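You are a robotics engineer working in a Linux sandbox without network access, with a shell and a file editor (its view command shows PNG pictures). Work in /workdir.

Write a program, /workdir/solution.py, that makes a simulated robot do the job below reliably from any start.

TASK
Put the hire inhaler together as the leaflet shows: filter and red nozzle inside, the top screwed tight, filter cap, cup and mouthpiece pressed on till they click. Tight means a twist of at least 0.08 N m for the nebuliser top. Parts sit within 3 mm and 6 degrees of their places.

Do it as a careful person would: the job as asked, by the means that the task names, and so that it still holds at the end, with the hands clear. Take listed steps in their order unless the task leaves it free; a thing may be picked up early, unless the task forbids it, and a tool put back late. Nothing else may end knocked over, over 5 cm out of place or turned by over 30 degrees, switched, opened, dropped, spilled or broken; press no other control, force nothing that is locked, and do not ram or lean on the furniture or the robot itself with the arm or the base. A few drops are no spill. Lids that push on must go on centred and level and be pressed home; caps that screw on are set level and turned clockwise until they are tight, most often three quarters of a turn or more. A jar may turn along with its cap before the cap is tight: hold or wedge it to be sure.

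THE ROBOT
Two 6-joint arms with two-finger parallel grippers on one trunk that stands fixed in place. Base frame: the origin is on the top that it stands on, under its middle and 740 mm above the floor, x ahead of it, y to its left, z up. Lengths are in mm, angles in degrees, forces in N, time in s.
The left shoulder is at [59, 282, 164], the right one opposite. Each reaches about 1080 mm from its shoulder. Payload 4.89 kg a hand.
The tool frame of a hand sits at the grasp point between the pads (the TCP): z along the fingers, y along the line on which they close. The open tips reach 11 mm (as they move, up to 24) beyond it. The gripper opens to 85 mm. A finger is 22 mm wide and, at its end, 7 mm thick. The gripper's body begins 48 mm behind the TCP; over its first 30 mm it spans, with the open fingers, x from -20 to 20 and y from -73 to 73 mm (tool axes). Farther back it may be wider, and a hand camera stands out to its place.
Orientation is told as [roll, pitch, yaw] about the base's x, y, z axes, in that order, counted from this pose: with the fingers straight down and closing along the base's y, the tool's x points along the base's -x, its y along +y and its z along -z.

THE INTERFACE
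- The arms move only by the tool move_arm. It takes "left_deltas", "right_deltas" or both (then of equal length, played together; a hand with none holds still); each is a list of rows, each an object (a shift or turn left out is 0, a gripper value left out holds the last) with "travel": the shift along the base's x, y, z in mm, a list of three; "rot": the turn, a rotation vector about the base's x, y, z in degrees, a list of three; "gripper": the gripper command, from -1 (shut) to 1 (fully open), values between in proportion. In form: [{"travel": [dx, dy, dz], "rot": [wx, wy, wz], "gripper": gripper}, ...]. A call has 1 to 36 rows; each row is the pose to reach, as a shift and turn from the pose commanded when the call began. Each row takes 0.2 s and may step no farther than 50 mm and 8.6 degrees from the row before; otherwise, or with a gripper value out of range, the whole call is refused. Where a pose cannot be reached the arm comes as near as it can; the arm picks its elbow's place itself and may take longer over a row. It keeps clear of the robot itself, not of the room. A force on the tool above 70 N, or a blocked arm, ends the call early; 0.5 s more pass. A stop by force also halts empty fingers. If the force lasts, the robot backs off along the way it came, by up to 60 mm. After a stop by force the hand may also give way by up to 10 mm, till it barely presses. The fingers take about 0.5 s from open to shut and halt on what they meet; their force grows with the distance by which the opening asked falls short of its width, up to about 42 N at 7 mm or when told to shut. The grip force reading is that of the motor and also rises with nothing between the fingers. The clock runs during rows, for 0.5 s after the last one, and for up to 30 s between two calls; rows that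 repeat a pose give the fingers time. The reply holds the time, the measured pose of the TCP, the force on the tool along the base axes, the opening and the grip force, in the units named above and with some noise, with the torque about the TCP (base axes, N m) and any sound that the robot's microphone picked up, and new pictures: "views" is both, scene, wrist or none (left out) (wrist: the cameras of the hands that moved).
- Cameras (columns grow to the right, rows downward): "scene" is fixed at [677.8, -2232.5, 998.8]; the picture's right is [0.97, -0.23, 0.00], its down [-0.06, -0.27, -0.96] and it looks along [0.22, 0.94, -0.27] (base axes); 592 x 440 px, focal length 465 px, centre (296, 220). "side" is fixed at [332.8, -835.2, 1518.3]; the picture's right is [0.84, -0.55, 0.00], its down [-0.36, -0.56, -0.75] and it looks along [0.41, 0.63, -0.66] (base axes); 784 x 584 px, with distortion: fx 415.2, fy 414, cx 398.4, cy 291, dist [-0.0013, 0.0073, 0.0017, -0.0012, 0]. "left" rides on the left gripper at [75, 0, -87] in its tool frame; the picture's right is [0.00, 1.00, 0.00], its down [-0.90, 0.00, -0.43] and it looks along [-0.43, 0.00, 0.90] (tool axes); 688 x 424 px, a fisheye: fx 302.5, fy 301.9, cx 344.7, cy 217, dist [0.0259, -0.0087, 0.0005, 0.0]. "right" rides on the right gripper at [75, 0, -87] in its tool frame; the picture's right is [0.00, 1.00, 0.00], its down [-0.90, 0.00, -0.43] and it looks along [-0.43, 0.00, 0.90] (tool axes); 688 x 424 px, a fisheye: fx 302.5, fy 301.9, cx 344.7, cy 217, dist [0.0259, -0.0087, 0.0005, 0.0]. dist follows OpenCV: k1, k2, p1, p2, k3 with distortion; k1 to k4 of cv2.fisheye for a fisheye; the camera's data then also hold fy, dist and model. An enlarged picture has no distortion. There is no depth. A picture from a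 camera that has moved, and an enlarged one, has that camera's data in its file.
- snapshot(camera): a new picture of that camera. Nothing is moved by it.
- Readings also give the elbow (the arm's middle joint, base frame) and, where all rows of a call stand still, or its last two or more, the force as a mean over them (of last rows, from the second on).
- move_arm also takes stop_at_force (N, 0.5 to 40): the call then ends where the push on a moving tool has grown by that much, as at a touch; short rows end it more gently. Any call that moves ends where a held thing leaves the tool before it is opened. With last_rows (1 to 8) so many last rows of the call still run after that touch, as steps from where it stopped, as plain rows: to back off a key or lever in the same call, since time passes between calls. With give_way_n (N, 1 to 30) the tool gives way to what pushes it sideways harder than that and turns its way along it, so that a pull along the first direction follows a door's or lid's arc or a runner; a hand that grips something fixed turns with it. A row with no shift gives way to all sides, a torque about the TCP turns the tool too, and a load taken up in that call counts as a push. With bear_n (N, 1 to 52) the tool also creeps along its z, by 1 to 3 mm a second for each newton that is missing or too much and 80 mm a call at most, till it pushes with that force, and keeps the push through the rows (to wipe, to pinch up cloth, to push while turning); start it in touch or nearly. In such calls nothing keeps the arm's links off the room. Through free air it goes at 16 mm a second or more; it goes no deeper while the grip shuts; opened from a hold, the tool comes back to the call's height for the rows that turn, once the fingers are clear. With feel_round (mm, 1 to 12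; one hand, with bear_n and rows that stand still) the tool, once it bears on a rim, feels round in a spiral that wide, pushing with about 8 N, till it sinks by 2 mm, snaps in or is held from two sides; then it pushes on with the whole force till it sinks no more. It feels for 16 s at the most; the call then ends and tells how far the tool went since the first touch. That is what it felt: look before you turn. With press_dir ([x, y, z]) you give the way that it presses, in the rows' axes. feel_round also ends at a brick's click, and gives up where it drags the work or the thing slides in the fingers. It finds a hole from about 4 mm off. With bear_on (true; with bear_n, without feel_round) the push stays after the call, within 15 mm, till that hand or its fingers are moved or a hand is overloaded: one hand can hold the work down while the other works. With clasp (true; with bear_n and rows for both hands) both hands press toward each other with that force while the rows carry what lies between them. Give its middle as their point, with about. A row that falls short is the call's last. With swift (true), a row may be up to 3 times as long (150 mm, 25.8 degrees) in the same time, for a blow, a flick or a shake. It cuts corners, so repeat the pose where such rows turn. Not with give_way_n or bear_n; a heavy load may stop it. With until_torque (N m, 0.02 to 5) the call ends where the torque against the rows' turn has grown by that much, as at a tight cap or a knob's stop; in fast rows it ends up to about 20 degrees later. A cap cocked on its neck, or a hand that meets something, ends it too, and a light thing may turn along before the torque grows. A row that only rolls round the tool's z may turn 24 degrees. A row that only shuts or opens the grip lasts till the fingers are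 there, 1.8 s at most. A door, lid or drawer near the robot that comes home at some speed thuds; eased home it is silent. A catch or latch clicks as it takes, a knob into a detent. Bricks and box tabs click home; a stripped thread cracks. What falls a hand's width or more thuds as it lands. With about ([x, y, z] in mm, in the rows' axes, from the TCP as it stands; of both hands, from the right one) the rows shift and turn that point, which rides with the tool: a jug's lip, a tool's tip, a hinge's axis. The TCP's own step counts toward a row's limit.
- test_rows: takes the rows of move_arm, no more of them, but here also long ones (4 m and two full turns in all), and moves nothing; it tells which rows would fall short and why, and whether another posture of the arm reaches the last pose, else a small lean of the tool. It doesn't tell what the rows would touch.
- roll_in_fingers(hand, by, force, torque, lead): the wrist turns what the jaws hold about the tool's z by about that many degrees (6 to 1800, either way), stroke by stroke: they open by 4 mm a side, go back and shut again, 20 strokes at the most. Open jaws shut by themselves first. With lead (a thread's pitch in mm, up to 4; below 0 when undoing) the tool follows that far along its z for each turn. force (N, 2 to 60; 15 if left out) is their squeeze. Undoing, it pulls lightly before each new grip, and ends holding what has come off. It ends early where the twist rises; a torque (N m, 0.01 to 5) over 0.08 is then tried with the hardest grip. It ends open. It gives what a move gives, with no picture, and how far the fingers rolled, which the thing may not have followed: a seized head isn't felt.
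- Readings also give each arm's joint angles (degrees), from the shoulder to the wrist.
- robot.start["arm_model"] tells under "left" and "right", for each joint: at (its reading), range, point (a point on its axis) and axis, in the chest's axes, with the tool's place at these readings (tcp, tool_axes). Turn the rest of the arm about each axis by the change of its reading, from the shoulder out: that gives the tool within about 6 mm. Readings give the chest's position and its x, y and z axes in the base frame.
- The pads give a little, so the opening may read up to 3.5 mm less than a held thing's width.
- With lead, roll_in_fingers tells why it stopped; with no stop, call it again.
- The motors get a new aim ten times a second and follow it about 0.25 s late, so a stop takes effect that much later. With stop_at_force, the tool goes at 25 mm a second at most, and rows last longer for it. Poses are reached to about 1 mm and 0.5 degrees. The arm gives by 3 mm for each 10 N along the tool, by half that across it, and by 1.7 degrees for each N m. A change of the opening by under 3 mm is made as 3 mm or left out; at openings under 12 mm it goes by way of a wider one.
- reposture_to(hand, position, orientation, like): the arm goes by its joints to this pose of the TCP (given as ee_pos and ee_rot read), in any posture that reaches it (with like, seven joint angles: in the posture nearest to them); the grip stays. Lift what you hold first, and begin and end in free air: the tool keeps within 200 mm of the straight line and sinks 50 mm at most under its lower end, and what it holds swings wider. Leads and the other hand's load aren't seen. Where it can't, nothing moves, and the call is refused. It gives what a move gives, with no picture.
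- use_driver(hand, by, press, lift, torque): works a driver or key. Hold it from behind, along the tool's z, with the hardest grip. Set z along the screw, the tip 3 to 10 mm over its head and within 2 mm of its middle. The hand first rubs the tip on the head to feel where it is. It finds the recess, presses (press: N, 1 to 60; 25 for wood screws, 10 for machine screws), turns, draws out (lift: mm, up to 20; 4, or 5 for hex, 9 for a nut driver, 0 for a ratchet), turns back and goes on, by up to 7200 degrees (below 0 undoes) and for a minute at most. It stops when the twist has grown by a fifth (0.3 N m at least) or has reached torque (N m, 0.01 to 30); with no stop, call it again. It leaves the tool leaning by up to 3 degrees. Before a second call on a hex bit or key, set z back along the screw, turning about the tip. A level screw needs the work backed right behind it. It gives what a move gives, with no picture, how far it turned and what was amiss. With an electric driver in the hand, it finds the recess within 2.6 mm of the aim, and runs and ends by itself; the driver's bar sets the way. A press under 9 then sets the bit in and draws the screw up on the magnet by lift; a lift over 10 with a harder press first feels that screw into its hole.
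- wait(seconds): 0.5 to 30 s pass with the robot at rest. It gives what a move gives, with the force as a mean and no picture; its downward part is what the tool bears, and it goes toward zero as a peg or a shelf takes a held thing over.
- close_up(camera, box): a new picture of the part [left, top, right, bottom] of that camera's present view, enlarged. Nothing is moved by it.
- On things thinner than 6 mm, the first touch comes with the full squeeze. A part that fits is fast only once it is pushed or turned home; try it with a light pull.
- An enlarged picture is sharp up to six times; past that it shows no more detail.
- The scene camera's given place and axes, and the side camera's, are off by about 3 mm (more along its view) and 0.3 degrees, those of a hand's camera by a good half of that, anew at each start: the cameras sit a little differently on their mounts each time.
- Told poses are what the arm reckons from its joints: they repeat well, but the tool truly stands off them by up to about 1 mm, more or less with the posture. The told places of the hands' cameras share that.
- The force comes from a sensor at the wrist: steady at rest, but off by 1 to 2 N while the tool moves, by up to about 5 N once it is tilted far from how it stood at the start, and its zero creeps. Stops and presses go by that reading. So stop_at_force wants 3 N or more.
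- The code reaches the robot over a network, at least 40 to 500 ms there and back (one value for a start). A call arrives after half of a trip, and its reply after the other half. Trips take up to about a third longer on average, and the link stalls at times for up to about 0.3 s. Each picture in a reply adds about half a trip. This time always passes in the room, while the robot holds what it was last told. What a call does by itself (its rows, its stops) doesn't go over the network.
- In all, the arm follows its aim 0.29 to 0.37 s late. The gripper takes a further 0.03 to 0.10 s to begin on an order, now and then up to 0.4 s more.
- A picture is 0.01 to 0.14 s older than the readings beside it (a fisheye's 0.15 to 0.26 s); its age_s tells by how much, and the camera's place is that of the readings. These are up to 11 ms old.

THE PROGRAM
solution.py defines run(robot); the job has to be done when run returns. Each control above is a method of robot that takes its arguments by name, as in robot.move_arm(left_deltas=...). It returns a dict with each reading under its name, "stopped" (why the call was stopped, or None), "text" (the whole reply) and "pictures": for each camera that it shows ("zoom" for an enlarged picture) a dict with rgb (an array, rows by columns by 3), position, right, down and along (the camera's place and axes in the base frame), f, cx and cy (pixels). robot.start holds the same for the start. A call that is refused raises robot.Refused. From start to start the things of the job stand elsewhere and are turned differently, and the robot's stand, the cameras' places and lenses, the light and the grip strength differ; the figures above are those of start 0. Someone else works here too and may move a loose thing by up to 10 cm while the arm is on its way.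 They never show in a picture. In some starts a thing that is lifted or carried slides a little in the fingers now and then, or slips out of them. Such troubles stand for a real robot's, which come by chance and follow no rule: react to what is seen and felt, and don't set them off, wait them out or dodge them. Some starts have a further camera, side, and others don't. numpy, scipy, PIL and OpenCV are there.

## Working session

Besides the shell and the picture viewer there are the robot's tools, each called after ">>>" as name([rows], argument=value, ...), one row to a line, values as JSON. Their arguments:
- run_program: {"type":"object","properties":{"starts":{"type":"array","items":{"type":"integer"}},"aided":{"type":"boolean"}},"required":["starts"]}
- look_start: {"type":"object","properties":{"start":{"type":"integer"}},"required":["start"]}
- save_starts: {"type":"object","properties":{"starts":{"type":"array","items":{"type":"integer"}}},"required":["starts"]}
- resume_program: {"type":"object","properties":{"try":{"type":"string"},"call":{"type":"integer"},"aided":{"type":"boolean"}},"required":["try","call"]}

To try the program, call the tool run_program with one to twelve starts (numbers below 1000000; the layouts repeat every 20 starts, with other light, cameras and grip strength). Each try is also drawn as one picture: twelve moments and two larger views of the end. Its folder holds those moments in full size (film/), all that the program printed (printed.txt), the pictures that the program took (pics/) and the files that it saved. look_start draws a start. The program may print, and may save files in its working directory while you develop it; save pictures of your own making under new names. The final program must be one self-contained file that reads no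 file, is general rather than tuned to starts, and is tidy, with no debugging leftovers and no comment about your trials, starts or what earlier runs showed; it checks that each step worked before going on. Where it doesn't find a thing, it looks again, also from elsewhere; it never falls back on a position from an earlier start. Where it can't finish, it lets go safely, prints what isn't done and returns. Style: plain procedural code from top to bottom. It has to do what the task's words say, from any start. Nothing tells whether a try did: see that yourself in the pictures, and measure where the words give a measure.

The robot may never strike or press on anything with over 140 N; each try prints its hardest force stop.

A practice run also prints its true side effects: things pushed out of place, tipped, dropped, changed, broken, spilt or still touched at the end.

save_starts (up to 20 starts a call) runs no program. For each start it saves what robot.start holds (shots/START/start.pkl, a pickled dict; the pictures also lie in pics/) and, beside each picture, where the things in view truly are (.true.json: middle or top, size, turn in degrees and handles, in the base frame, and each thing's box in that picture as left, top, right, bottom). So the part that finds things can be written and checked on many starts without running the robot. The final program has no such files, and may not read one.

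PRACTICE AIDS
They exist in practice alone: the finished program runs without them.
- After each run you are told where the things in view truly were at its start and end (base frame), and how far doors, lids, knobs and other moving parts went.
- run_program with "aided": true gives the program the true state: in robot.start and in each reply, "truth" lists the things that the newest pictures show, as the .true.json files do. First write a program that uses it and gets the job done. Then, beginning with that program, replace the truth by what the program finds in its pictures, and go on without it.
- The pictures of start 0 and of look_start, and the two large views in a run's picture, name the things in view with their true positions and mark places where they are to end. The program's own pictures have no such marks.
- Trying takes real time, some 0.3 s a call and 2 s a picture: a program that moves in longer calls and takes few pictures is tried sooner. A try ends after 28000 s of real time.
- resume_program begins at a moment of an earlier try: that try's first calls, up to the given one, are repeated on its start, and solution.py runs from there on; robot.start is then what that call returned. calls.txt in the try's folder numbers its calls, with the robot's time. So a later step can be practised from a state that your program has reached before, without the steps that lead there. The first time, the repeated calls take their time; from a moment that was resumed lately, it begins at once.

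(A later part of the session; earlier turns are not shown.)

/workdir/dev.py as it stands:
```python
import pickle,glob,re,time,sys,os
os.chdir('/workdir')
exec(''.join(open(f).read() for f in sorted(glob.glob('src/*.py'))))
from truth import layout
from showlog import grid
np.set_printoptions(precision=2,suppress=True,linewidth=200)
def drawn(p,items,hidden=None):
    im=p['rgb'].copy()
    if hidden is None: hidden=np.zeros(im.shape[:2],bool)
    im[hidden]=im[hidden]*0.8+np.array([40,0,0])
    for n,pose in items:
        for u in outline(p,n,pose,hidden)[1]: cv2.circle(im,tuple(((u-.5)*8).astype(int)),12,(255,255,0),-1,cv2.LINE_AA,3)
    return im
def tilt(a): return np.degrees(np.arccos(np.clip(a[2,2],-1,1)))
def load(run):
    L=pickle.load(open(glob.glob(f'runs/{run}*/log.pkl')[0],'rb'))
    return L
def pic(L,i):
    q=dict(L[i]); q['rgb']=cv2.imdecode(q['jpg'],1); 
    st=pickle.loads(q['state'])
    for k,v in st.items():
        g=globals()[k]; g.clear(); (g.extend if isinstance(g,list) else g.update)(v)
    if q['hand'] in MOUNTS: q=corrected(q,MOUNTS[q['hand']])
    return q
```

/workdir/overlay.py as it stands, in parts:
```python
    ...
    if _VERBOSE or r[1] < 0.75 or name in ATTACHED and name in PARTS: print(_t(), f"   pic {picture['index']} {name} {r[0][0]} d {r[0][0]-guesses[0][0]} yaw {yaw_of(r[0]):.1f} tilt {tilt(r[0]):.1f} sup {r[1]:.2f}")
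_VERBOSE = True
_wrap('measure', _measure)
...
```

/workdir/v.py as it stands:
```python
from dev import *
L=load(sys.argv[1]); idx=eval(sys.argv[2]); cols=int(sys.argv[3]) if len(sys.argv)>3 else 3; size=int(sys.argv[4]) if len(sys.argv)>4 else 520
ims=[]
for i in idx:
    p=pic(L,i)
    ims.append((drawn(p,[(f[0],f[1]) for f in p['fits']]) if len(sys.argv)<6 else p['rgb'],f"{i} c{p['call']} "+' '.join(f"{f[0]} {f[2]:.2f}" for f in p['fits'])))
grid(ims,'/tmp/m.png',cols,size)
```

```bash
cd /workdir && sed -i 's/^_VERBOSE = True/_VERBOSE = False/' overlay.py; grep '^\[' runs/015_start0/printed.txt | cut -c1-230; grep -i -v -E '^(\[|left|right|chest|time_s)' runs/015_start0/printed.txt | sort | uniq -c
```

```text
[  8    16s]    pic 2 filter port [287.5  17.4  74. ] d [-4.   2.8  0. ] yaw 62.3 tilt 0.0 sup 1.00
[  8    16s]    pic 2 air port [328.2  95.7  74. ] d [-4.2  3.2  0. ] yaw 62.3 tilt 0.0 sup 1.00
[ 10    18s]    pic 3 top [379.6 221.3   0. ] d [ 2.9 -1.3  0. ] yaw 0.0 tilt 0.0 sup 0.99
[ 12    20s]    pic 4 cup [462.   28.4   0. ] d [-2.8 -2.1  0. ] yaw 0.0 tilt 0.0 sup 0.88
[ 14    22s]    pic 5 nozzle [ 114.9 -126.6    0. ] d [ 3.2 -4.1  0. ] yaw 0.0 tilt 0.0 sup 1.00
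[ 16    24s]    pic 6 mouthpiece [469.4 321.1   0. ] d [-5.7 -0.3  0. ] yaw 75.8 tilt 0.0 sup 0.98
[ 18    27s]    pic 7 cap [202.5 -14.2   0. ] d [-1.2 -3.1  0. ] yaw 38.2 tilt 0.0 sup 1.00
[ 20    29s]    pic 8 filter [ 264.4 -154.     0. ] d [0.6 1.7 0. ] yaw 0.0 tilt 0.0 sup 1.00
[ 20    29s] found compressor [310.0, 60.0] 63/0 leaflet [270.0, 304.0] 47/0 top [380.0, 221.0] 0/0 cup [462.0, 28.0] 0/0 nozzle [115.0, -127.0] 0/0 mouthpiece [469.0, 321.0] 76/0 cap [203.0, -14.0] 38/0 filter [264.0, -154.0] 0/0
[ 23    35s]    pic 9 filter port [290.1  20.1  75.2] d [2.5 2.6 1.2] yaw 62.6 tilt 0.0 sup 0.93
[ 23    35s]    pic 9 air port [330.7  98.   75.3] d [2.6 2.4 1.3] yaw 62.6 tilt 0.0 sup 0.91
[ 26    42s]    pic 10 filter port [288.2  19.2  75.2] d [0.6 1.7 1.2] yaw 62.6 tilt 0.0 sup 0.94
[ 26    42s]    pic 10 air port [328.7  97.3  75.7] d [0.6 1.7 1.7] yaw 62.6 tilt 0.0 sup 0.87
[ 29    48s]    pic 11 filter port [289.7  17.7  75.4] d [2.1 0.2 1.4] yaw 62.6 tilt 0.0 sup 0.93
[ 29    48s]    pic 11 air port [330.4  95.8  74.8] d [2.3 0.2 0.8] yaw 62.6 tilt 0.0 sup 1.00
[ 29    48s] calibrated left [0.83, -0.53, 1.3, -0.05, 0.12, 0.04] [311.7  61.5   0. ] 62.5
[ 34    58s]    pic 12 filter [ 262. -151.    0.] d [-2.4  3.   0. ] yaw 0.0 tilt 0.0 sup 0.98
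[ 38    67s]    pic 13 held filter  [ 0.  -0.3  0.  -0.  -0.2  0. ] at [ 261.8 -150.8   -0. ] tilt 0.2 sup 0.96
[ 39    67s]       TRUE filter (262.0, -151.0, 35.0, 19.0, 0)
[ 39    69s] picked filter left yaw 220 w 14.0
[ 40    69s]       TRUE filter (272.0, -5.0, 104.0, 31.0, 0)
[ 41    72s]       TRUE filter (272.0, -6.0, 104.0, 31.0, 0)
[ 42    73s]    pic 14 held filter  [-0.1 -0.2 -0.1  0.  -0.2  0.1] at [271.4  -4.7  94.1] tilt 0.3 sup 0.85
[ 42    73s]    pic 14 filter port [289.4  18.9  74. ] d [-0.2  0.1  0. ] yaw 62.5 tilt 0.0 sup 0.86
[ 43    73s]       TRUE filter (290.0, 18.0, 101.0, 31.0, 0)
[ 44    75s]       TRUE filter (290.0, 19.0, 97.0, 31.0, 0)
[ 45    76s]       TRUE filter (291.0, 18.0, 90.0, 31.0, 0)
[ 46    79s]       TRUE filter (291.0, 18.0, 84.0, 31.0, 0)
[ 46    81s]    bear 18 {} grip 79.4:-1(1) 74.1:16(4) 
[ 52    92s]    bear 10 {} tips 73.6:0(0) 73.5:10(3) 
[ 56    96s]    pic 15 filter [290.4  19.   75. ] d [ 1.   0.1 -0. ] yaw 12.5 tilt 0.0 sup 0.69
[ 61   108s]    pic 16 cap [199.8 -11.5   0. ] d [-2.8  2.8  0. ] yaw 38.3 tilt 0.0 sup 0.99
[ 62   108s]       TRUE cap (161.0, 32.0, 12.0, 39.0, 0)
[ 69   123s]    pic 17 cap [212.3   2.7   0. ] d [12.5 14.2  0. ] yaw 35.1 tilt 0.0 sup 0.05
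[ 73   126s]    pic 20 cap [160.5  32.2   0. ] d [-2.5 -4.5  0. ] yaw 38.6 tilt 0.0 sup 0.98
[ 73   126s] found cap [161.0, 32.0] 39/0 
[ 78   141s]    pic 21 filter port [291.6  19.2  73.3] d [ 2.2  0.2 -0.7] yaw 62.5 tilt 0.0 sup 0.80
[ 78   141s]    pic 21 air port [333.   97.8  75.6] d [3.  0.8 1.6] yaw 62.5 tilt 0.0 sup 0.86
[ 81   147s]    pic 22 filter port [289.1  17.8  70. ] d [-0.3 -1.2 -4. ] yaw 62.5 tilt 0.0 sup 0.71
[ 81   147s]    pic 22 air port [331.5  94.6  74.7] d [ 1.5 -2.4  0.7] yaw 62.5 tilt 0.0 sup 0.98
[ 84   154s]    pic 23 filter port [288.3  18.5  73.6] d [-1.1 -0.4 -0.4] yaw 62.5 tilt 0.0 sup 0.76
[ 84   154s]    pic 23 air port [328.7  97.   74.5] d [-1.2  0.   0.5] yaw 62.5 tilt 0.0 sup 0.97
[ 84   154s] calibrated right [0.17, 1.47, 0.86, -0.08, -0.07, -0.01] [312.4  61.3   0. ] 62.5
[ 89   164s]    pic 24 cap [160.6  31.7   0. ] d [ 0.1 -0.5  0. ] yaw 38.7 tilt 0.0 sup 0.94
[ 93   173s]    pic 25 held cap  [-0.1  0.1 -0.2  0.   0.3 -0. ] at [160.6  31.6   0.2] tilt 0.3 sup 0.91
[ 94   173s]       TRUE cap (161.0, 31.0, 37.0, 39.0, 0)
[ 94   175s] picked cap right yaw 148 w 27.2
[ 95   175s]       TRUE cap (261.0, 23.0, 117.0, 62.0, 0)
[ 96   178s]       TRUE cap (261.0, 23.0, 116.0, 62.0, 0)
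[ 97   179s]    pic 26 held cap  [ 0.1 -0.2 -0.6  0.1  0.3 -0. ] at [260.6  22.6 105.2] tilt 0.5 sup 0.99
[ 97   179s]    pic 26 filter port [290.3  18.7  74. ] d [ 0. -0.  0.] yaw 62.5 tilt 0.0 sup 0.75
[ 98   179s]       TRUE cap (290.0, 19.0, 113.0, 62.0, 0)
[ 99   181s]       TRUE cap (290.0, 19.0, 109.0, 62.0, 0)
[100   182s]       TRUE cap (291.0, 19.0, 94.0, 62.0, 0)
[101   186s]       TRUE cap (291.0, 18.0, 86.0, 63.0, 0)
[101   186s]    ** move_arm ['heard: snap'] None
[101   188s]    bear 18 {} grip 83.3:-0(0) 74.9:17(5) 
[107   199s]    bear 25 {} tips 74.8:1(1) 74.3:26(7) 
[111   203s]    pic 27 cap [290.6  18.5  74.8] d [ 0.3 -0.2  0.8] yaw 63.0 tilt 0.0 sup 0.93
[115   210s]    pic 28 cup [464.6  30.    0. ] d [2.6 1.6 0. ] yaw 0.0 tilt 0.0 sup 0.84
[119   218s]    pic 29 held cup  [ 0.6 -0.1 -0.8  0.1  0.  -0.5] at [465.3  29.9   0.8] tilt 0.2 sup 0.93
[120   218s]       TRUE cup (465.0, 30.0, 49.0, 15.0, 0)
[120   220s] picked cup right yaw 160 w 36.4
[121   220s]       TRUE cup (300.0, 101.0, 121.0, 27.0, 0)
[123   225s]    pic 30 held cup  [-0.1  0.1 -0.2  0.1  0.  -0.1] at [300.5 100.7  96.7] tilt 0.4 sup 0.97
[123   225s]    pic 30 air port [330.5  96.5  74. ] d [-0.4 -0.3  0. ] yaw 62.5 tilt 0.0 sup 0.90
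[124   225s]       TRUE cup (331.0, 97.0, 117.0, 27.0, 0)
[125   227s]       TRUE cup (331.0, 97.0, 113.0, 27.0, 0)
[126   228s]       TRUE cup (331.0, 97.0, 100.0, 27.0, 0)
[127   233s]    bear 18 {} grip 76.3:1(1) 76.1:17(1) 
[133   243s]       TRUE cup (331.0, 97.0, 99.0, 27.0, 0)
[133   243s]    ** move_arm ['heard: snap'] None
[133   246s]    bear 25 {} tips 76.1:1(1) 73.5:19(4) 
[137   250s]    pic 31 cup [330.9  96.9  75.3] d [0.4 0.3 1.3] yaw 12.5 tilt 0.0 sup 0.98
[141   257s]    pic 32 nozzle [ 112.8 -124.5    0. ] d [-2.2  2.1  0. ] yaw 0.0 tilt 0.0 sup 0.90
[143   262s]       TRUE nozzle (113.0, -125.0, 23.0, 40.0, 0)
[145   265s]    pic 33 held nozzle  [-0.   0.2 -0.1  0.   0.7 -0. ] at [ 112.9 -124.7    0.1] tilt 0.7 sup 0.86
[146   265s]       TRUE nozzle (113.0, -125.0, 48.0, 40.0, 0)
[146   267s] picked nozzle right yaw 170 w 12.7
[147   267s]       TRUE nozzle (302.0, 100.0, 156.0, 43.0, 1)
[149   272s]    pic 34 held nozzle  [ 0.2 -0.   0.3  0.1 -0.  -0.1] at [301.6 100.1 133.5] tilt 0.1 sup 0.95
[149   272s]    pic 34 cup [330.7  96.7  74. ] d [0.2 0.2 0. ] yaw 12.5 tilt 0.0 sup 0.86
[150   272s]       TRUE nozzle (331.0, 96.0, 154.0, 43.0, 1)
[151   274s]       TRUE nozzle (331.0, 97.0, 149.0, 43.0, 1)
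[152   275s]       TRUE nozzle (332.0, 97.0, 115.0, 42.0, 1)
[153   283s]    bear 6 {} grip 92.8:1(1) 92.8:6(1) 
[154   283s]       TRUE nozzle (331.0, 97.0, 115.0, 42.0, 0)
[159   292s]       TRUE nozzle (332.0, 97.0, 115.0, 42.0, 0)
[159   295s]    bear 10 {} tips 92.5:1(1) 92.4:10(2) 
[160   295s]       TRUE nozzle (331.0, 97.0, 115.0, 42.0, 0)
[163   299s]    pic 35 nozzle [330.5  97.   92.1] d [-0.2  0.3  0.1] yaw 2.5 tilt 0.0 sup 0.67
[167   306s]    pic 36 top [381.8 222.6   0. ] d [2.3 1.3 0. ] yaw 0.0 tilt 0.0 sup 0.77
[171   314s]    pic 37 held top  [ 0.2  0.3 -0.5  0.1  0.5 -1. ] at [381.8 222.1   0.5] tilt 0.5 sup 0.76
[172   314s]       TRUE top (382.0, 222.0, 46.0, 64.0, 0)
[172   316s] picked top right yaw 120 w 43.6
[173   316s]       TRUE top (316.0, 122.0, 169.0, 65.0, 1)
[175   320s]    pic 38 held top  [ 0.3 -0.3 -0.7  0.  -0.4 -0.1] at [315.5 121.9 148.6] tilt 0.5 sup 0.98
[175   320s]    pic 38 cup [330.6  96.9  74. ] d [-0.1  0.2  0. ] yaw 12.5 tilt 0.0 sup 0.89
[176   320s]       TRUE top (331.0, 98.0, 165.0, 65.0, 1)
[177   322s]       TRUE top (332.0, 96.0, 161.0, 65.0, 1)
[178   324s]       TRUE nozzle (332.0, 97.0, 115.0, 42.0, 0)
[178   324s]       TRUE cap (291.0, 19.0, 86.0, 63.0, 0)
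[178   324s]       TRUE top (331.0, 97.0, 142.0, 65.0, 0)
[179   330s]    bear 6 {} grip 121.3:1(1) 121.2:5(0) 
[183   336s]       TRUE top (331.0, 97.0, 140.0, -95.0, 0)
[188   354s]       TRUE top (331.0, 97.0, 139.0, 105.0, 0)
[193   372s]       TRUE top (331.0, 97.0, 138.0, -55.0, 0)
[194   381s]    screw right (-192.0, 50, 160) 0 1N/0.00 3N/0.00 0N/-0.01 0N/-0.01 2N/0.00 0N/0.00 0N/-0.01 0N/0.01
[195   383s]    hold right 160 233
[209   417s]       TRUE top (331.0, 97.0, 137.0, -94.0, 0)
[213   426s]       TRUE top (331.0, 97.0, 137.0, -108.0, 0)
[213   426s]    ** move_arm [] stopped in row 5 (left hand): the torque grew by the amount asked; the commanded pose is now the measured one
[214   428s]       TRUE top (331.0, 97.0, 137.0, -109.0, 0)
[216   431s]       TRUE top (331.0, 97.0, 137.0, -110.0, 0)
[217   433s]       TRUE top (331.0, 97.0, 137.0, -111.0, 0)
[218   434s]       TRUE top (331.0, 97.0, 137.0, -112.0, 0)
[220   437s]       TRUE top (331.0, 97.0, 137.0, -113.0, 0)
[221   439s]       TRUE top (331.0, 97.0, 137.0, -114.0, 0)
[222   440s]       TRUE top (331.0, 97.0, 137.0, -113.0, 0)
[225   445s]       TRUE nozzle (332.0, 97.0, 115.0, 43.0, 0)
[225   445s]       TRUE top (331.0, 97.0, 137.0, -111.0, 0)
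[225   445s]    ** move_arm [] stopped in row 4 (left hand): the torque grew by the amount asked; the commanded pose is now the measured one
[226   447s]       TRUE nozzle (332.0, 97.0, 115.0, 42.0, 0)
[227   448s]       TRUE top (331.0, 97.0, 137.0, -112.0, 0)
[228   450s]       TRUE top (331.0, 97.0, 137.0, -113.0, 0)
[230   453s]       TRUE top (331.0, 97.0, 137.0, -114.0, 0)
[232   456s]       TRUE top (331.0, 97.0, 137.0, -115.0, 0)
[234   460s]    screw left (np.float64(576.7907372192112), 0, 40) 0.15 -0N/0.00 2N/0.09 -1N/0.01 -1N/-0.15! -1N/0.09 -0N/0.11 -1N/0.10 0N/0.12 -0N/0.15 -0N/0.14 -1N/0.12 -1N/0.10 -1N/-0.01 1N/-0.16! -0N/0.07 -0N/0.11 -0N/0.16 -0N/
[243   478s]    pic 40 mouthpiece [471.3 322.7   0. ] d [1.9 1.6 0. ] yaw 75.8 tilt 0.0 sup 0.79
[247   487s]    pic 41 held mouthpiece  None at [471.3 322.7   0. ] tilt 0.0 sup 0.47
[248   487s]       TRUE mouthpiece (480.0, 320.0, 44.0, 76.0, 0)
[248   489s] picked mouthpiece right yaw 166 w 27.9
[249   489s]       TRUE mouthpiece (312.0, 107.0, 187.0, 63.0, 0)
[251   494s]    pic 42 held mouthpiece  [ 0.6  0.5 -1.1  0.  -1.2  0.1] at [303.9 110.4 169.2] tilt 1.0 sup 0.70
[251   494s]    pic 42 held mouthpiece loose [ 1.   0.4 -1.7  0.1 -1.   0.2] at [304.4 110.2 169.8] tilt 0.9 sup 0.80
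[251   494s]    pic 42 top [330.6  96.8 116. ] d [-0. -0.  0.] yaw 2.2 tilt 0.0 sup 0.92
[252   494s]       TRUE mouthpiece (338.0, 94.0, 182.0, 63.0, 0)
[253   496s]       TRUE mouthpiece (338.0, 94.0, 178.0, 63.0, 0)
[254   497s]       TRUE mouthpiece (338.0, 94.0, 175.0, 63.0, 2)
[255   499s]       TRUE mouthpiece (338.0, 93.0, 167.0, 63.0, 3)
[255   501s]    bear 18 {} grip 157.6:1(0) 149.2:16(3) 
[260   508s]       TRUE mouthpiece (338.0, 93.0, 167.0, 63.0, 2)
[261   511s]       TRUE mouthpiece (339.0, 93.0, 165.0, 63.0, 1)
[261   513s]    bear 25 {} tips 147.7:1(0) 146.0:24(1) 
[262   513s]       TRUE mouthpiece (339.0, 93.0, 161.0, 63.0, 0)
[262   513s]    ** move_arm ['heard: snap'] None
[262   515s]    bear 38 {} tips 146.0:24(1) 141.7:37(6) 
[266   519s]    pic 43 mouthpiece [330.8  96.5 143. ] d [ 0.2 -0.3  0.5] yaw 62.9 tilt 0.0 sup 0.84
[267   524s] END cpu 15 real 706
      1 Trying again: the fingers did not get the cap.
      3 heard: snap
```

View /workdir/runs/015_start0/film.png

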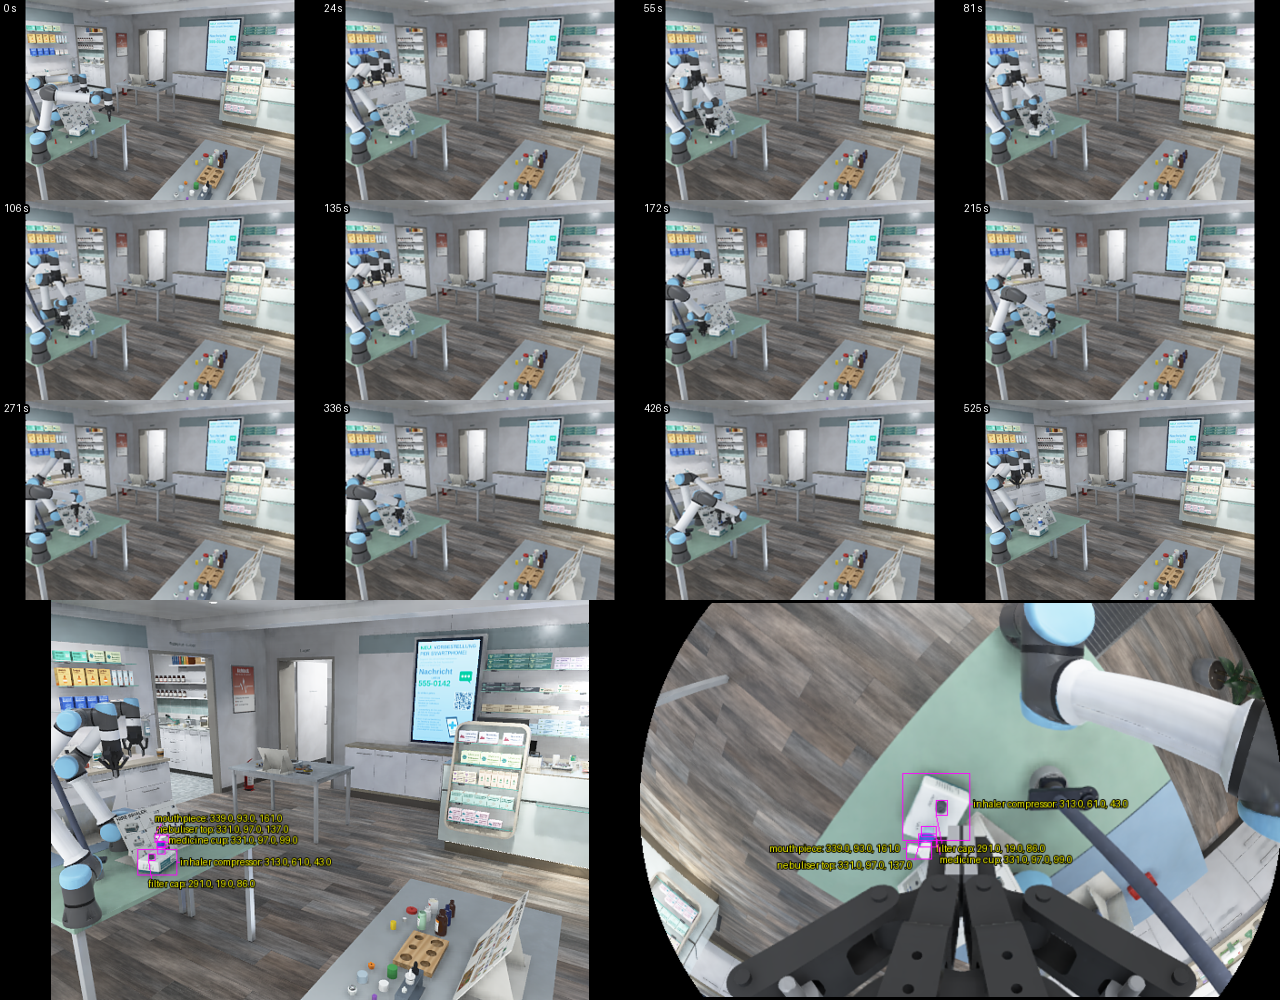

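```bash
cd /workdir && grep 'screw left' runs/015_start0/printed.txt; sed -n 195,236p runs/015_start0/calls.txt | tr '\n' ';'; cat > solution.py <<'EOF'
import numpy as np
def run(robot):
    def show(tag, r):
        t={x['name']:x for x in r.get('truth') or []}
        print(tag, r['left_ee_rot'][2], r['left_ee_pos'], 'M', r['left_moment'], 'F', r['left_wrist_force'], 'w', r['left_width'], r['left_finger_force'], '| R', r['right_moment'], r['right_wrist_force'], r['right_finger_force'], [(n[:8], t[n]['yaw'], t[n]['centre'][2]) for n in t if n in ('nebuliser top','medicine cup')], r['stopped'], [l for l in r['text'].splitlines() if 'heard' in l])
    show('start', robot.start)
    show('pic', robot.move_arm(left_deltas=[{}], views='both'))
    for k in range(24):
        r = robot.move_arm(left_deltas=[{'rot':[0,0,-1.5]}]*3)
        show(k, r)
        if r['left_moment'][2] > 0.45: break
    show('wait', robot.wait(seconds=2))
    show('open', robot.move_arm(left_deltas=[{'gripper':0.3}]*3))
    show('wait', robot.wait(seconds=2))
    show('shut', robot.move_arm(left_deltas=[{'gripper':-1}]*3))
    for k in range(10):
        r = robot.move_arm(left_deltas=[{'rot':[0,0,0.5]}]*3)
        show(k, r)
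EOF
```

```text
[234   460s]    screw left (np.float64(576.7907372192112), 0, 40) 0.15 -0N/0.00 2N/0.09 -1N/0.01 -1N/-0.15! -1N/0.09 -0N/0.11 -1N/0.10 0N/0.12 -0N/0.15 -0N/0.14 -1N/0.12 -1N/0.10 -1N/-0.01 1N/-0.16! -0N/0.07 -0N/0.11 -0N/0.16 -0N/0.14 2N/0.12 -0N/0.15 2N/0.14 2N/0.14
195 383.2 s move_arm;196 385.2 s move_arm;197 390.6 s move_arm;198 395.8 s move_arm;199 397.7 s move_arm;200 399.0 s wait;201 399.3 s close_up;202 403.6 s move_arm;203 405.1 s move_arm;204 406.6 s move_arm;205 410.8 s move_arm;206 414.5 s move_arm;207 415.9 s move_arm;208 417.4 s move_arm;209 420.1 s move_arm;210 422.1 s move_arm;211 424.4 s move_arm;212 425.9 s move_arm;213 428.1 s move_arm;214 429.7 s move_arm;215 431.2 s move_arm;216 432.7 s move_arm;217 434.2 s move_arm;218 435.8 s move_arm;219 437.4 s move_arm;220 438.9 s move_arm;221 440.4 s move_arm;222 441.9 s move_arm;223 443.7 s move_arm;224 445.2 s move_arm;225 446.6 s move_arm;226 448.2 s move_arm;227 449.7 s move_arm;228 451.2 s move_arm;229 452.8 s move_arm;230 454.3 s move_arm;231 455.8 s move_arm;232 457.4 s move_arm;233 458.9 s move_arm;234 460.4 s move_arm;235 461.8 s move_arm;236 463.5 s move_arm;
```

>>> resume_program(try="015_start0", call=212, aided=true)

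```text
start 0: the program ran to its end; ended at 489 s after 39 calls; force stops 0; side effects: ih cup is still touched; ih top is still touched; picture: runs/016_start0/film.png
truly, at the start (base frame, mm): inhaler compressor middle [313.0, 61.0, 43.0], turned 63.0 degrees; air filter middle [263.0, -152.0, 10.0], turned 19.0 degrees; nozzle insert middle [113.0, -125.0, 23.0], turned 41.0 degrees; filter cap middle [201.0, -12.0, 12.0], turned 38.0 degrees; medicine cup middle [465.0, 30.0, 25.0], turned 15.0 degrees; nebuliser top middle [382.0, 222.0, 21.0], turned 64.0 degrees; mouthpiece middle [480.0, 320.0, 19.0], turned 76.0 degrees; leaflet middle [271.0, 305.0, 133.0], turned 47.0 degrees
truly, at the end (base frame, mm): inhaler compressor middle [313.0, 61.0, 43.0], turned 63.0 degrees; filter cap middle [291.0, 19.0, 86.0], turned 63.0 degrees; medicine cup middle [331.0, 97.0, 99.0], turned 27.0 degrees; nebuliser top middle [331.0, 97.0, 137.0], turned -111.0 degrees; mouthpiece middle [480.0, 320.0, 19.0], turned 76.0 degrees; leaflet middle [271.0, 305.0, 133.0], turned 47.0 degrees
2, 96.5, 143.0] M [0.01, 0.05, 0.02] F [0.5, 0.0, -0.7] w 55.6 0.0 | R [0.0, -0.02, 0.11] [3.2, 3.3, 1.4] 36.1 [('medicine', 27.0, 99.0), ('nebulise', -115.0, 137.0)] None []
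wait -36.0 [330.2, 96.5, 143.0] M [0.02, 0.0, 0.02] F [0.2, -0.2, -0.5] w 55.6 0.1 | R [0.01, 0.01, 0.11] [3.3, 3.3, 1.2] 36.5 [('medicine', 27.0, 99.0), ('nebulise', -115.0, 137.0)] None []
shut -36.0 [330.2, 96.5, 143.2] M [-0.01, 0.02, -0.01] F [0.2, 0.1, -0.2] w 43.2 41.6 | R [0.0, 0.0, 0.12] [3.2, 3.3, 1.1] 36.2 [('medicine', 27.0, 99.0), ('nebulise', -115.0, 137.0)] None []
0 -35.8 [330.2, 96.5, 143.2] M [-0.18, 0.09, -0.09] F [-0.3, -2.9, -0.5] w 43.2 41.5 | R [-0.02, -0.01, 0.21] [3.4, 3.7, 0.8] 36.2 [('medicine', 27.0, 99.0), ('nebulise', -115.0, 137.0)] None []
1 -35.4 [330.2, 96.5, 143.2] M [-0.13, 0.08, -0.12] F [-0.3, -3.6, -0.2] w 43.2 41.6 | R [-0.01, -0.03, 0.25] [3.2, 3.6, 1.5] 36.0 [('medicine', 27.0, 99.0), ('nebulise', -114.0, 137.0)] None []
2 -35.0 [330.2, 96.5, 143.2] M [-0.16, 0.04, -0.14] F [-0.4, -3.4, -0.4] w 43.2 41.9 | R [-0.03, -0.01, 0.24] [3.4, 3.7, 1.0] 35.6 [('medicine', 27.0, 99.0), ('nebulise', -114.0, 137.0)] None []
3 -34.2 [330.3, 96.6, 143.2] M [-0.02, 0.06, -0.07] F [-3.5, -2.5, 0.9] w 43.2 41.4 | R [0.02, -0.05, 0.21] [4.0, 3.1, 2.3] 35.6 [('medicine', 27.0, 99.0), ('nebulise', -113.0, 137.0)] None []
4 -33.8 [330.3, 96.6, 143.2] M [-0.02, 0.03, -0.07] F [-0.2, -3.5, -0.3] w 43.2 41.8 | R [-0.07, -0.01, 0.24] [3.9, 3.5, 2.0] 36.0 [('medicine', 27.0, 99.0), ('nebulise', -113.0, 137.0)] None []
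5 -33.6 [330.2, 96.5, 143.2] M [-0.15, 0.12, -0.11] F [0.2, -3.4, -0.5] w 43.2 41.4 | R [-0.02, -0.01, 0.21] [3.5, 3.4, 1.3] 35.9 [('medicine', 27.0, 99.0), ('nebulise', -113.0, 137.0)] None []
6 -32.9 [330.3, 96.6, 143.2] M [-0.01, 0.05, -0.1] F [-2.9, -2.7, -0.1] w 43.2 41.7 | R [-0.03, 0.01, 0.23] [3.3, 3.8, 0.7] 36.5 [('medicine', 27.0, 99.0), ('nebulise', -112.0, 137.0)] None []
7 -32.4 [330.3, 96.6, 143.2] M [-0.03, 0.06, -0.11] F [0.2, -3.5, -0.6] w 43.2 41.6 | R [-0.02, 0.03, 0.23] [3.4, 3.7, 0.7] 36.2 [('medicine', 27.0, 99.0), ('nebulise', -111.0, 137.0)] None []
8 -31.7 [330.2, 96.5, 143.2] M [-0.16, 0.04, -0.08] F [-0.4, -3.5, -0.8] w 43.2 41.3 | R [-0.05, -0.01, 0.23] [3.5, 3.7, 1.2] 36.0 [('medicine', 27.0, 99.0), ('nebulise', -111.0, 137.0)] None []
9 -31.3 [330.3, 96.6, 143.2] M [-0.03, 0.04, -0.09] F [-0.4, -3.2, -0.7] w 43.2 41.7 | R [-0.05, 0.02, 0.24] [3.4, 3.8, 0.9] 35.7 [('medicine', 27.0, 99.0), ('nebulise', -111.0, 137.0)] None []
```

```bash
cd /workdir && cut -c1-250 runs/016_start0/printed.txt | head -30
```

```text
start 0.0 [330.8, 96.9, 142.9] M [-0.04, 0.02, 0.01] F [-0.5, -3.8, -0.5] w 43.9 20.0 | R [-0.1, 0.0, 0.19] [3.9, 3.4, 1.3] 36.1 [('medicine', 27.0, 99.0), ('nebulise', -94.0, 137.0)] None []
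pic 0.0 [330.8, 96.9, 142.9] M [-0.07, 0.07, 0.02] F [-0.3, -3.7, -0.3] w 43.9 19.8 | R [-0.05, 0.01, 0.18] [4.0, 3.2, 1.5] 35.3 [('medicine', 27.0, 99.0), ('nebulise', -94.0, 137.0)] None []
0 -1.4 [330.8, 96.8, 142.9] M [-0.15, 0.09, 0.08] F [-0.4, -4.3, -0.6] w 43.9 19.8 | R [-0.05, -0.02, 0.16] [3.5, 3.2, 1.4] 35.7 [('medicine', 27.0, 99.0), ('nebulise', -96.0, 137.0)] None []
1 -3.0 [330.8, 96.7, 142.9] M [-0.3, 0.09, 0.08] F [0.3, -4.4, -0.3] w 43.9 20.0 | R [0.04, -0.03, 0.15] [3.8, 2.8, 1.4] 36.2 [('medicine', 27.0, 99.0), ('nebulise', -98.0, 137.0)] None []
2 -4.5 [330.8, 96.7, 142.9] M [-0.25, 0.09, 0.11] F [0.4, -4.1, -0.8] w 43.9 20.6 | R [-0.01, -0.01, 0.15] [3.6, 3.0, 1.3] 35.9 [('medicine', 27.0, 99.0), ('nebulise', -99.0, 137.0)] None []
3 -5.8 [330.9, 96.8, 142.9] M [-0.11, 0.08, 0.1] F [0.4, -4.1, -0.4] w 43.6 20.2 | R [-0.08, 0.02, 0.16] [3.8, 3.4, 1.2] 36.0 [('medicine', 27.0, 99.0), ('nebulise', -100.0, 137.0)] None []
4 -7.1 [330.9, 96.7, 142.9] M [-0.19, 0.13, 0.09] F [0.6, -4.4, -0.4] w 43.6 20.0 | R [-0.05, 0.0, 0.16] [3.7, 3.3, 1.3] 35.8 [('medicine', 27.0, 99.0), ('nebulise', -102.0, 137.0)] None []
5 -9.1 [330.9, 96.7, 142.9] M [-0.18, 0.13, 0.11] F [0.3, -4.2, -0.5] w 43.6 19.8 | R [-0.05, 0.01, 0.14] [3.8, 3.1, 1.6] 35.9 [('medicine', 27.0, 99.0), ('nebulise', -104.0, 137.0)] None []
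6 -10.4 [330.9, 96.7, 142.9] M [-0.02, 0.04, 0.14] F [-0.1, -4.7, -0.6] w 43.9 20.1 | R [-0.07, 0.02, 0.11] [3.7, 3.2, 0.9] 35.3 [('medicine', 27.0, 99.0), ('nebulise', -105.0, 137.0)] None []
7 -11.8 [330.8, 96.6, 142.8] M [-0.18, 0.08, 0.14] F [-0.2, -4.4, -0.5] w 43.9 19.6 | R [-0.04, 0.02, 0.09] [3.5, 3.2, 1.0] 35.7 [('medicine', 27.0, 99.0), ('nebulise', -106.0, 137.0)] None []
8 -13.1 [330.8, 96.6, 142.8] M [-0.19, 0.07, 0.15] F [0.0, -4.4, -0.3] w 43.9 20.2 | R [0.0, 0.0, 0.11] [3.2, 3.1, 0.9] 36.0 [('medicine', 27.0, 99.0), ('nebulise', -107.0, 137.0)] None []
9 -14.9 [330.8, 96.6, 142.8] M [-0.19, 0.06, 0.11] F [0.0, -3.8, -0.3] w 43.9 20.3 | R [-0.02, 0.05, 0.12] [3.7, 2.8, 1.3] 35.4 [('medicine', 27.0, 99.0), ('nebulise', -109.0, 137.0)] None []
10 -16.3 [330.8, 96.7, 142.8] M [-0.09, 0.07, 0.11] F [0.5, -4.3, -0.5] w 43.9 20.0 | R [-0.02, 0.03, 0.13] [3.6, 3.1, 1.4] 35.9 [('medicine', 27.0, 99.0), ('nebulise', -110.0, 137.0)] None []
11 -17.6 [330.8, 96.6, 142.8] M [-0.17, 0.04, 0.13] F [0.0, -4.4, -0.4] w 43.9 20.2 | R [-0.05, -0.01, 0.1] [3.3, 3.3, 0.9] 36.2 [('medicine', 27.0, 99.0), ('nebulise', -112.0, 137.0)] None []
12 -19.3 [330.8, 96.6, 142.8] M [-0.28, 0.15, 0.15] F [0.7, -4.2, -0.8] w 43.9 20.3 | R [0.0, -0.01, 0.07] [3.1, 3.1, 1.2] 36.0 [('medicine', 27.0, 99.0), ('nebulise', -113.0, 137.0)] None []
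13 -20.7 [330.8, 96.6, 142.8] M [-0.09, 0.11, 0.1] F [0.6, -4.2, -0.3] w 43.9 20.0 | R [-0.01, 0.01, 0.13] [3.5, 3.2, 1.3] 35.9 [('medicine', 27.0, 99.0), ('nebulise', -114.0, 137.0)] None []
14 -21.7 [330.7, 96.6, 142.8] M [-0.15, 0.06, 0.33] F [-0.2, -4.6, -0.2] w 43.9 20.2 | R [-0.06, 0.02, -0.09] [3.1, 2.9, 0.8] 35.9 [('medicine', 26.0, 99.0), ('nebulise', -115.0, 137.0)] None []
15 -23.4 [330.8, 96.5, 142.7] M [-0.14, 0.01, 0.37] F [-0.2, -4.6, -0.4] w 43.9 20.7 | R [-0.05, 0.02, -0.15] [3.1, 2.7, 1.1] 35.9 [('medicine', 26.0, 99.0), ('nebulise', -115.0, 137.0)] None []
16 -24.8 [331.0, 96.5, 142.6] M [-0.04, 0.05, 0.35] F [1.0, -5.3, -0.3] w 43.9 21.1 | R [-0.02, 0.03, -0.08] [3.0, 3.0, 1.1] 35.7 [('medicine', 26.0, 99.0), ('nebulise', -115.0, 137.0)] None []
17 -26.4 [331.0, 96.4, 142.6] M [0.02, -0.02, 0.29] F [-0.2, -4.8, -0.9] w 43.9 20.6 | R [-0.07, 0.03, -0.11] [3.1, 3.0, 0.8] 35.9 [('medicine', 26.0, 99.0), ('nebulise', -115.0, 137.0)] None []
18 -28.1 [331.0, 96.5, 142.6] M [-0.08, 0.05, 0.27] F [-0.1, -4.6, -0.5] w 43.9 20.3 | R [-0.05, 0.02, -0.07] [2.9, 2.9, 1.3] 36.0 [('medicine', 26.0, 99.0), ('nebulise', -115.0, 137.0)] None []
19 -29.7 [330.9, 96.5, 142.6] M [-0.14, 0.04, 0.26] F [-0.2, -3.9, -0.5] w 43.9 20.4 | R [-0.03, 0.04, -0.09] [3.1, 3.0, 1.0] 36.4 [('medicine', 26.0, 99.0), ('nebulise', -115.0, 137.0)] None []
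20 -31.3 [330.8, 96.5, 142.6] M [-0.03, 0.05, 0.22] F [-0.4, -4.7, -0.7] w 43.6 20.0 | R [-0.04, 0.03, -0.09] [3.2, 2.9, 1.1] 36.0 [('medicine', 26.0, 99.0), ('nebulise', -115.0, 137.0)] None []
21 -32.6 [330.6, 96.6, 142.6] M [-0.06, 0.03, 0.19] F [-0.6, -4.2, -0.7] w 43.6 19.4 | R [-0.04, 0.01, -0.08] [3.1, 2.8, 1.1] 36.0 [('medicine', 26.0, 99.0), ('nebulise', -115.0, 137.0)] None []
22 -34.2 [330.4, 96.7, 142.6] M [0.01, 0.03, 0.15] F [-0.6, -4.4, -0.7] w 43.2 18.8 | R [-0.04, 0.04, -0.06] [3.1, 3.1, 1.1] 36.2 [('medicine', 26.0, 99.0), ('nebulise', -115.0, 137.0)] None []
23 -35.8 [330.2, 96.6, 143.0] M [-0.14, 0.07, 0.29] F [-0.5, -4.5, -0.6] w 43.2 18.5 | R [-0.03, 0.02, -0.05] [3.1, 3.0, 1.0] 36.2 [('medicine', 26.0, 99.0), ('nebulise', -115.0, 137.0)] None []
wait -36.0 [330.2, 96.5, 143.0] M [-0.16, 0.06, 0.08] F [-0.2, -4.2, -0.6] w 43.2 18.8 | R [-0.06, 0.04, 0.05] [3.2, 3.6, 0.1] 36.2 [('medicine', 27.0, 99.0), ('nebulise', -115.0, 137.0)] None []
open -36.0 [330.2, 96.5, 143.0] M [0.01, 0.05, 0.02] F [0.5, 0.0, -0.7] w 55.6 0.0 | R [0.0, -0.02, 0.11] [3.2, 3.3, 1.4] 36.1 [('medicine', 27.0, 99.0), ('nebulise', -115.0, 137.0)] None []
wait -36.0 [330.2, 96.5, 143.0] M [0.02, 0.0, 0.02] F [0.2, -0.2, -0.5] w 55.6 0.1 | R [0.01, 0.01, 0.11] [3.3, 3.3, 1.2] 36.5 [('medicine', 27.0, 99.0), ('nebulise', -115.0, 137.0)] None []
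shut -36.0 [330.2, 96.5, 143.2] M [-0.01, 0.02, -0.01] F [0.2, 0.1, -0.2] w 43.2 41.6 | R [0.0, 0.0, 0.12] [3.2, 3.3, 1.1] 36.2 [('medicine', 27.0, 99.0), ('nebulise', -115.0, 137.0)] None []
```

```bash
cd /workdir && python3 v.py 015 "[15,22,35,36,37,39,40,41,42,43,29,33]" 4 480
```

```text
(no output)
```

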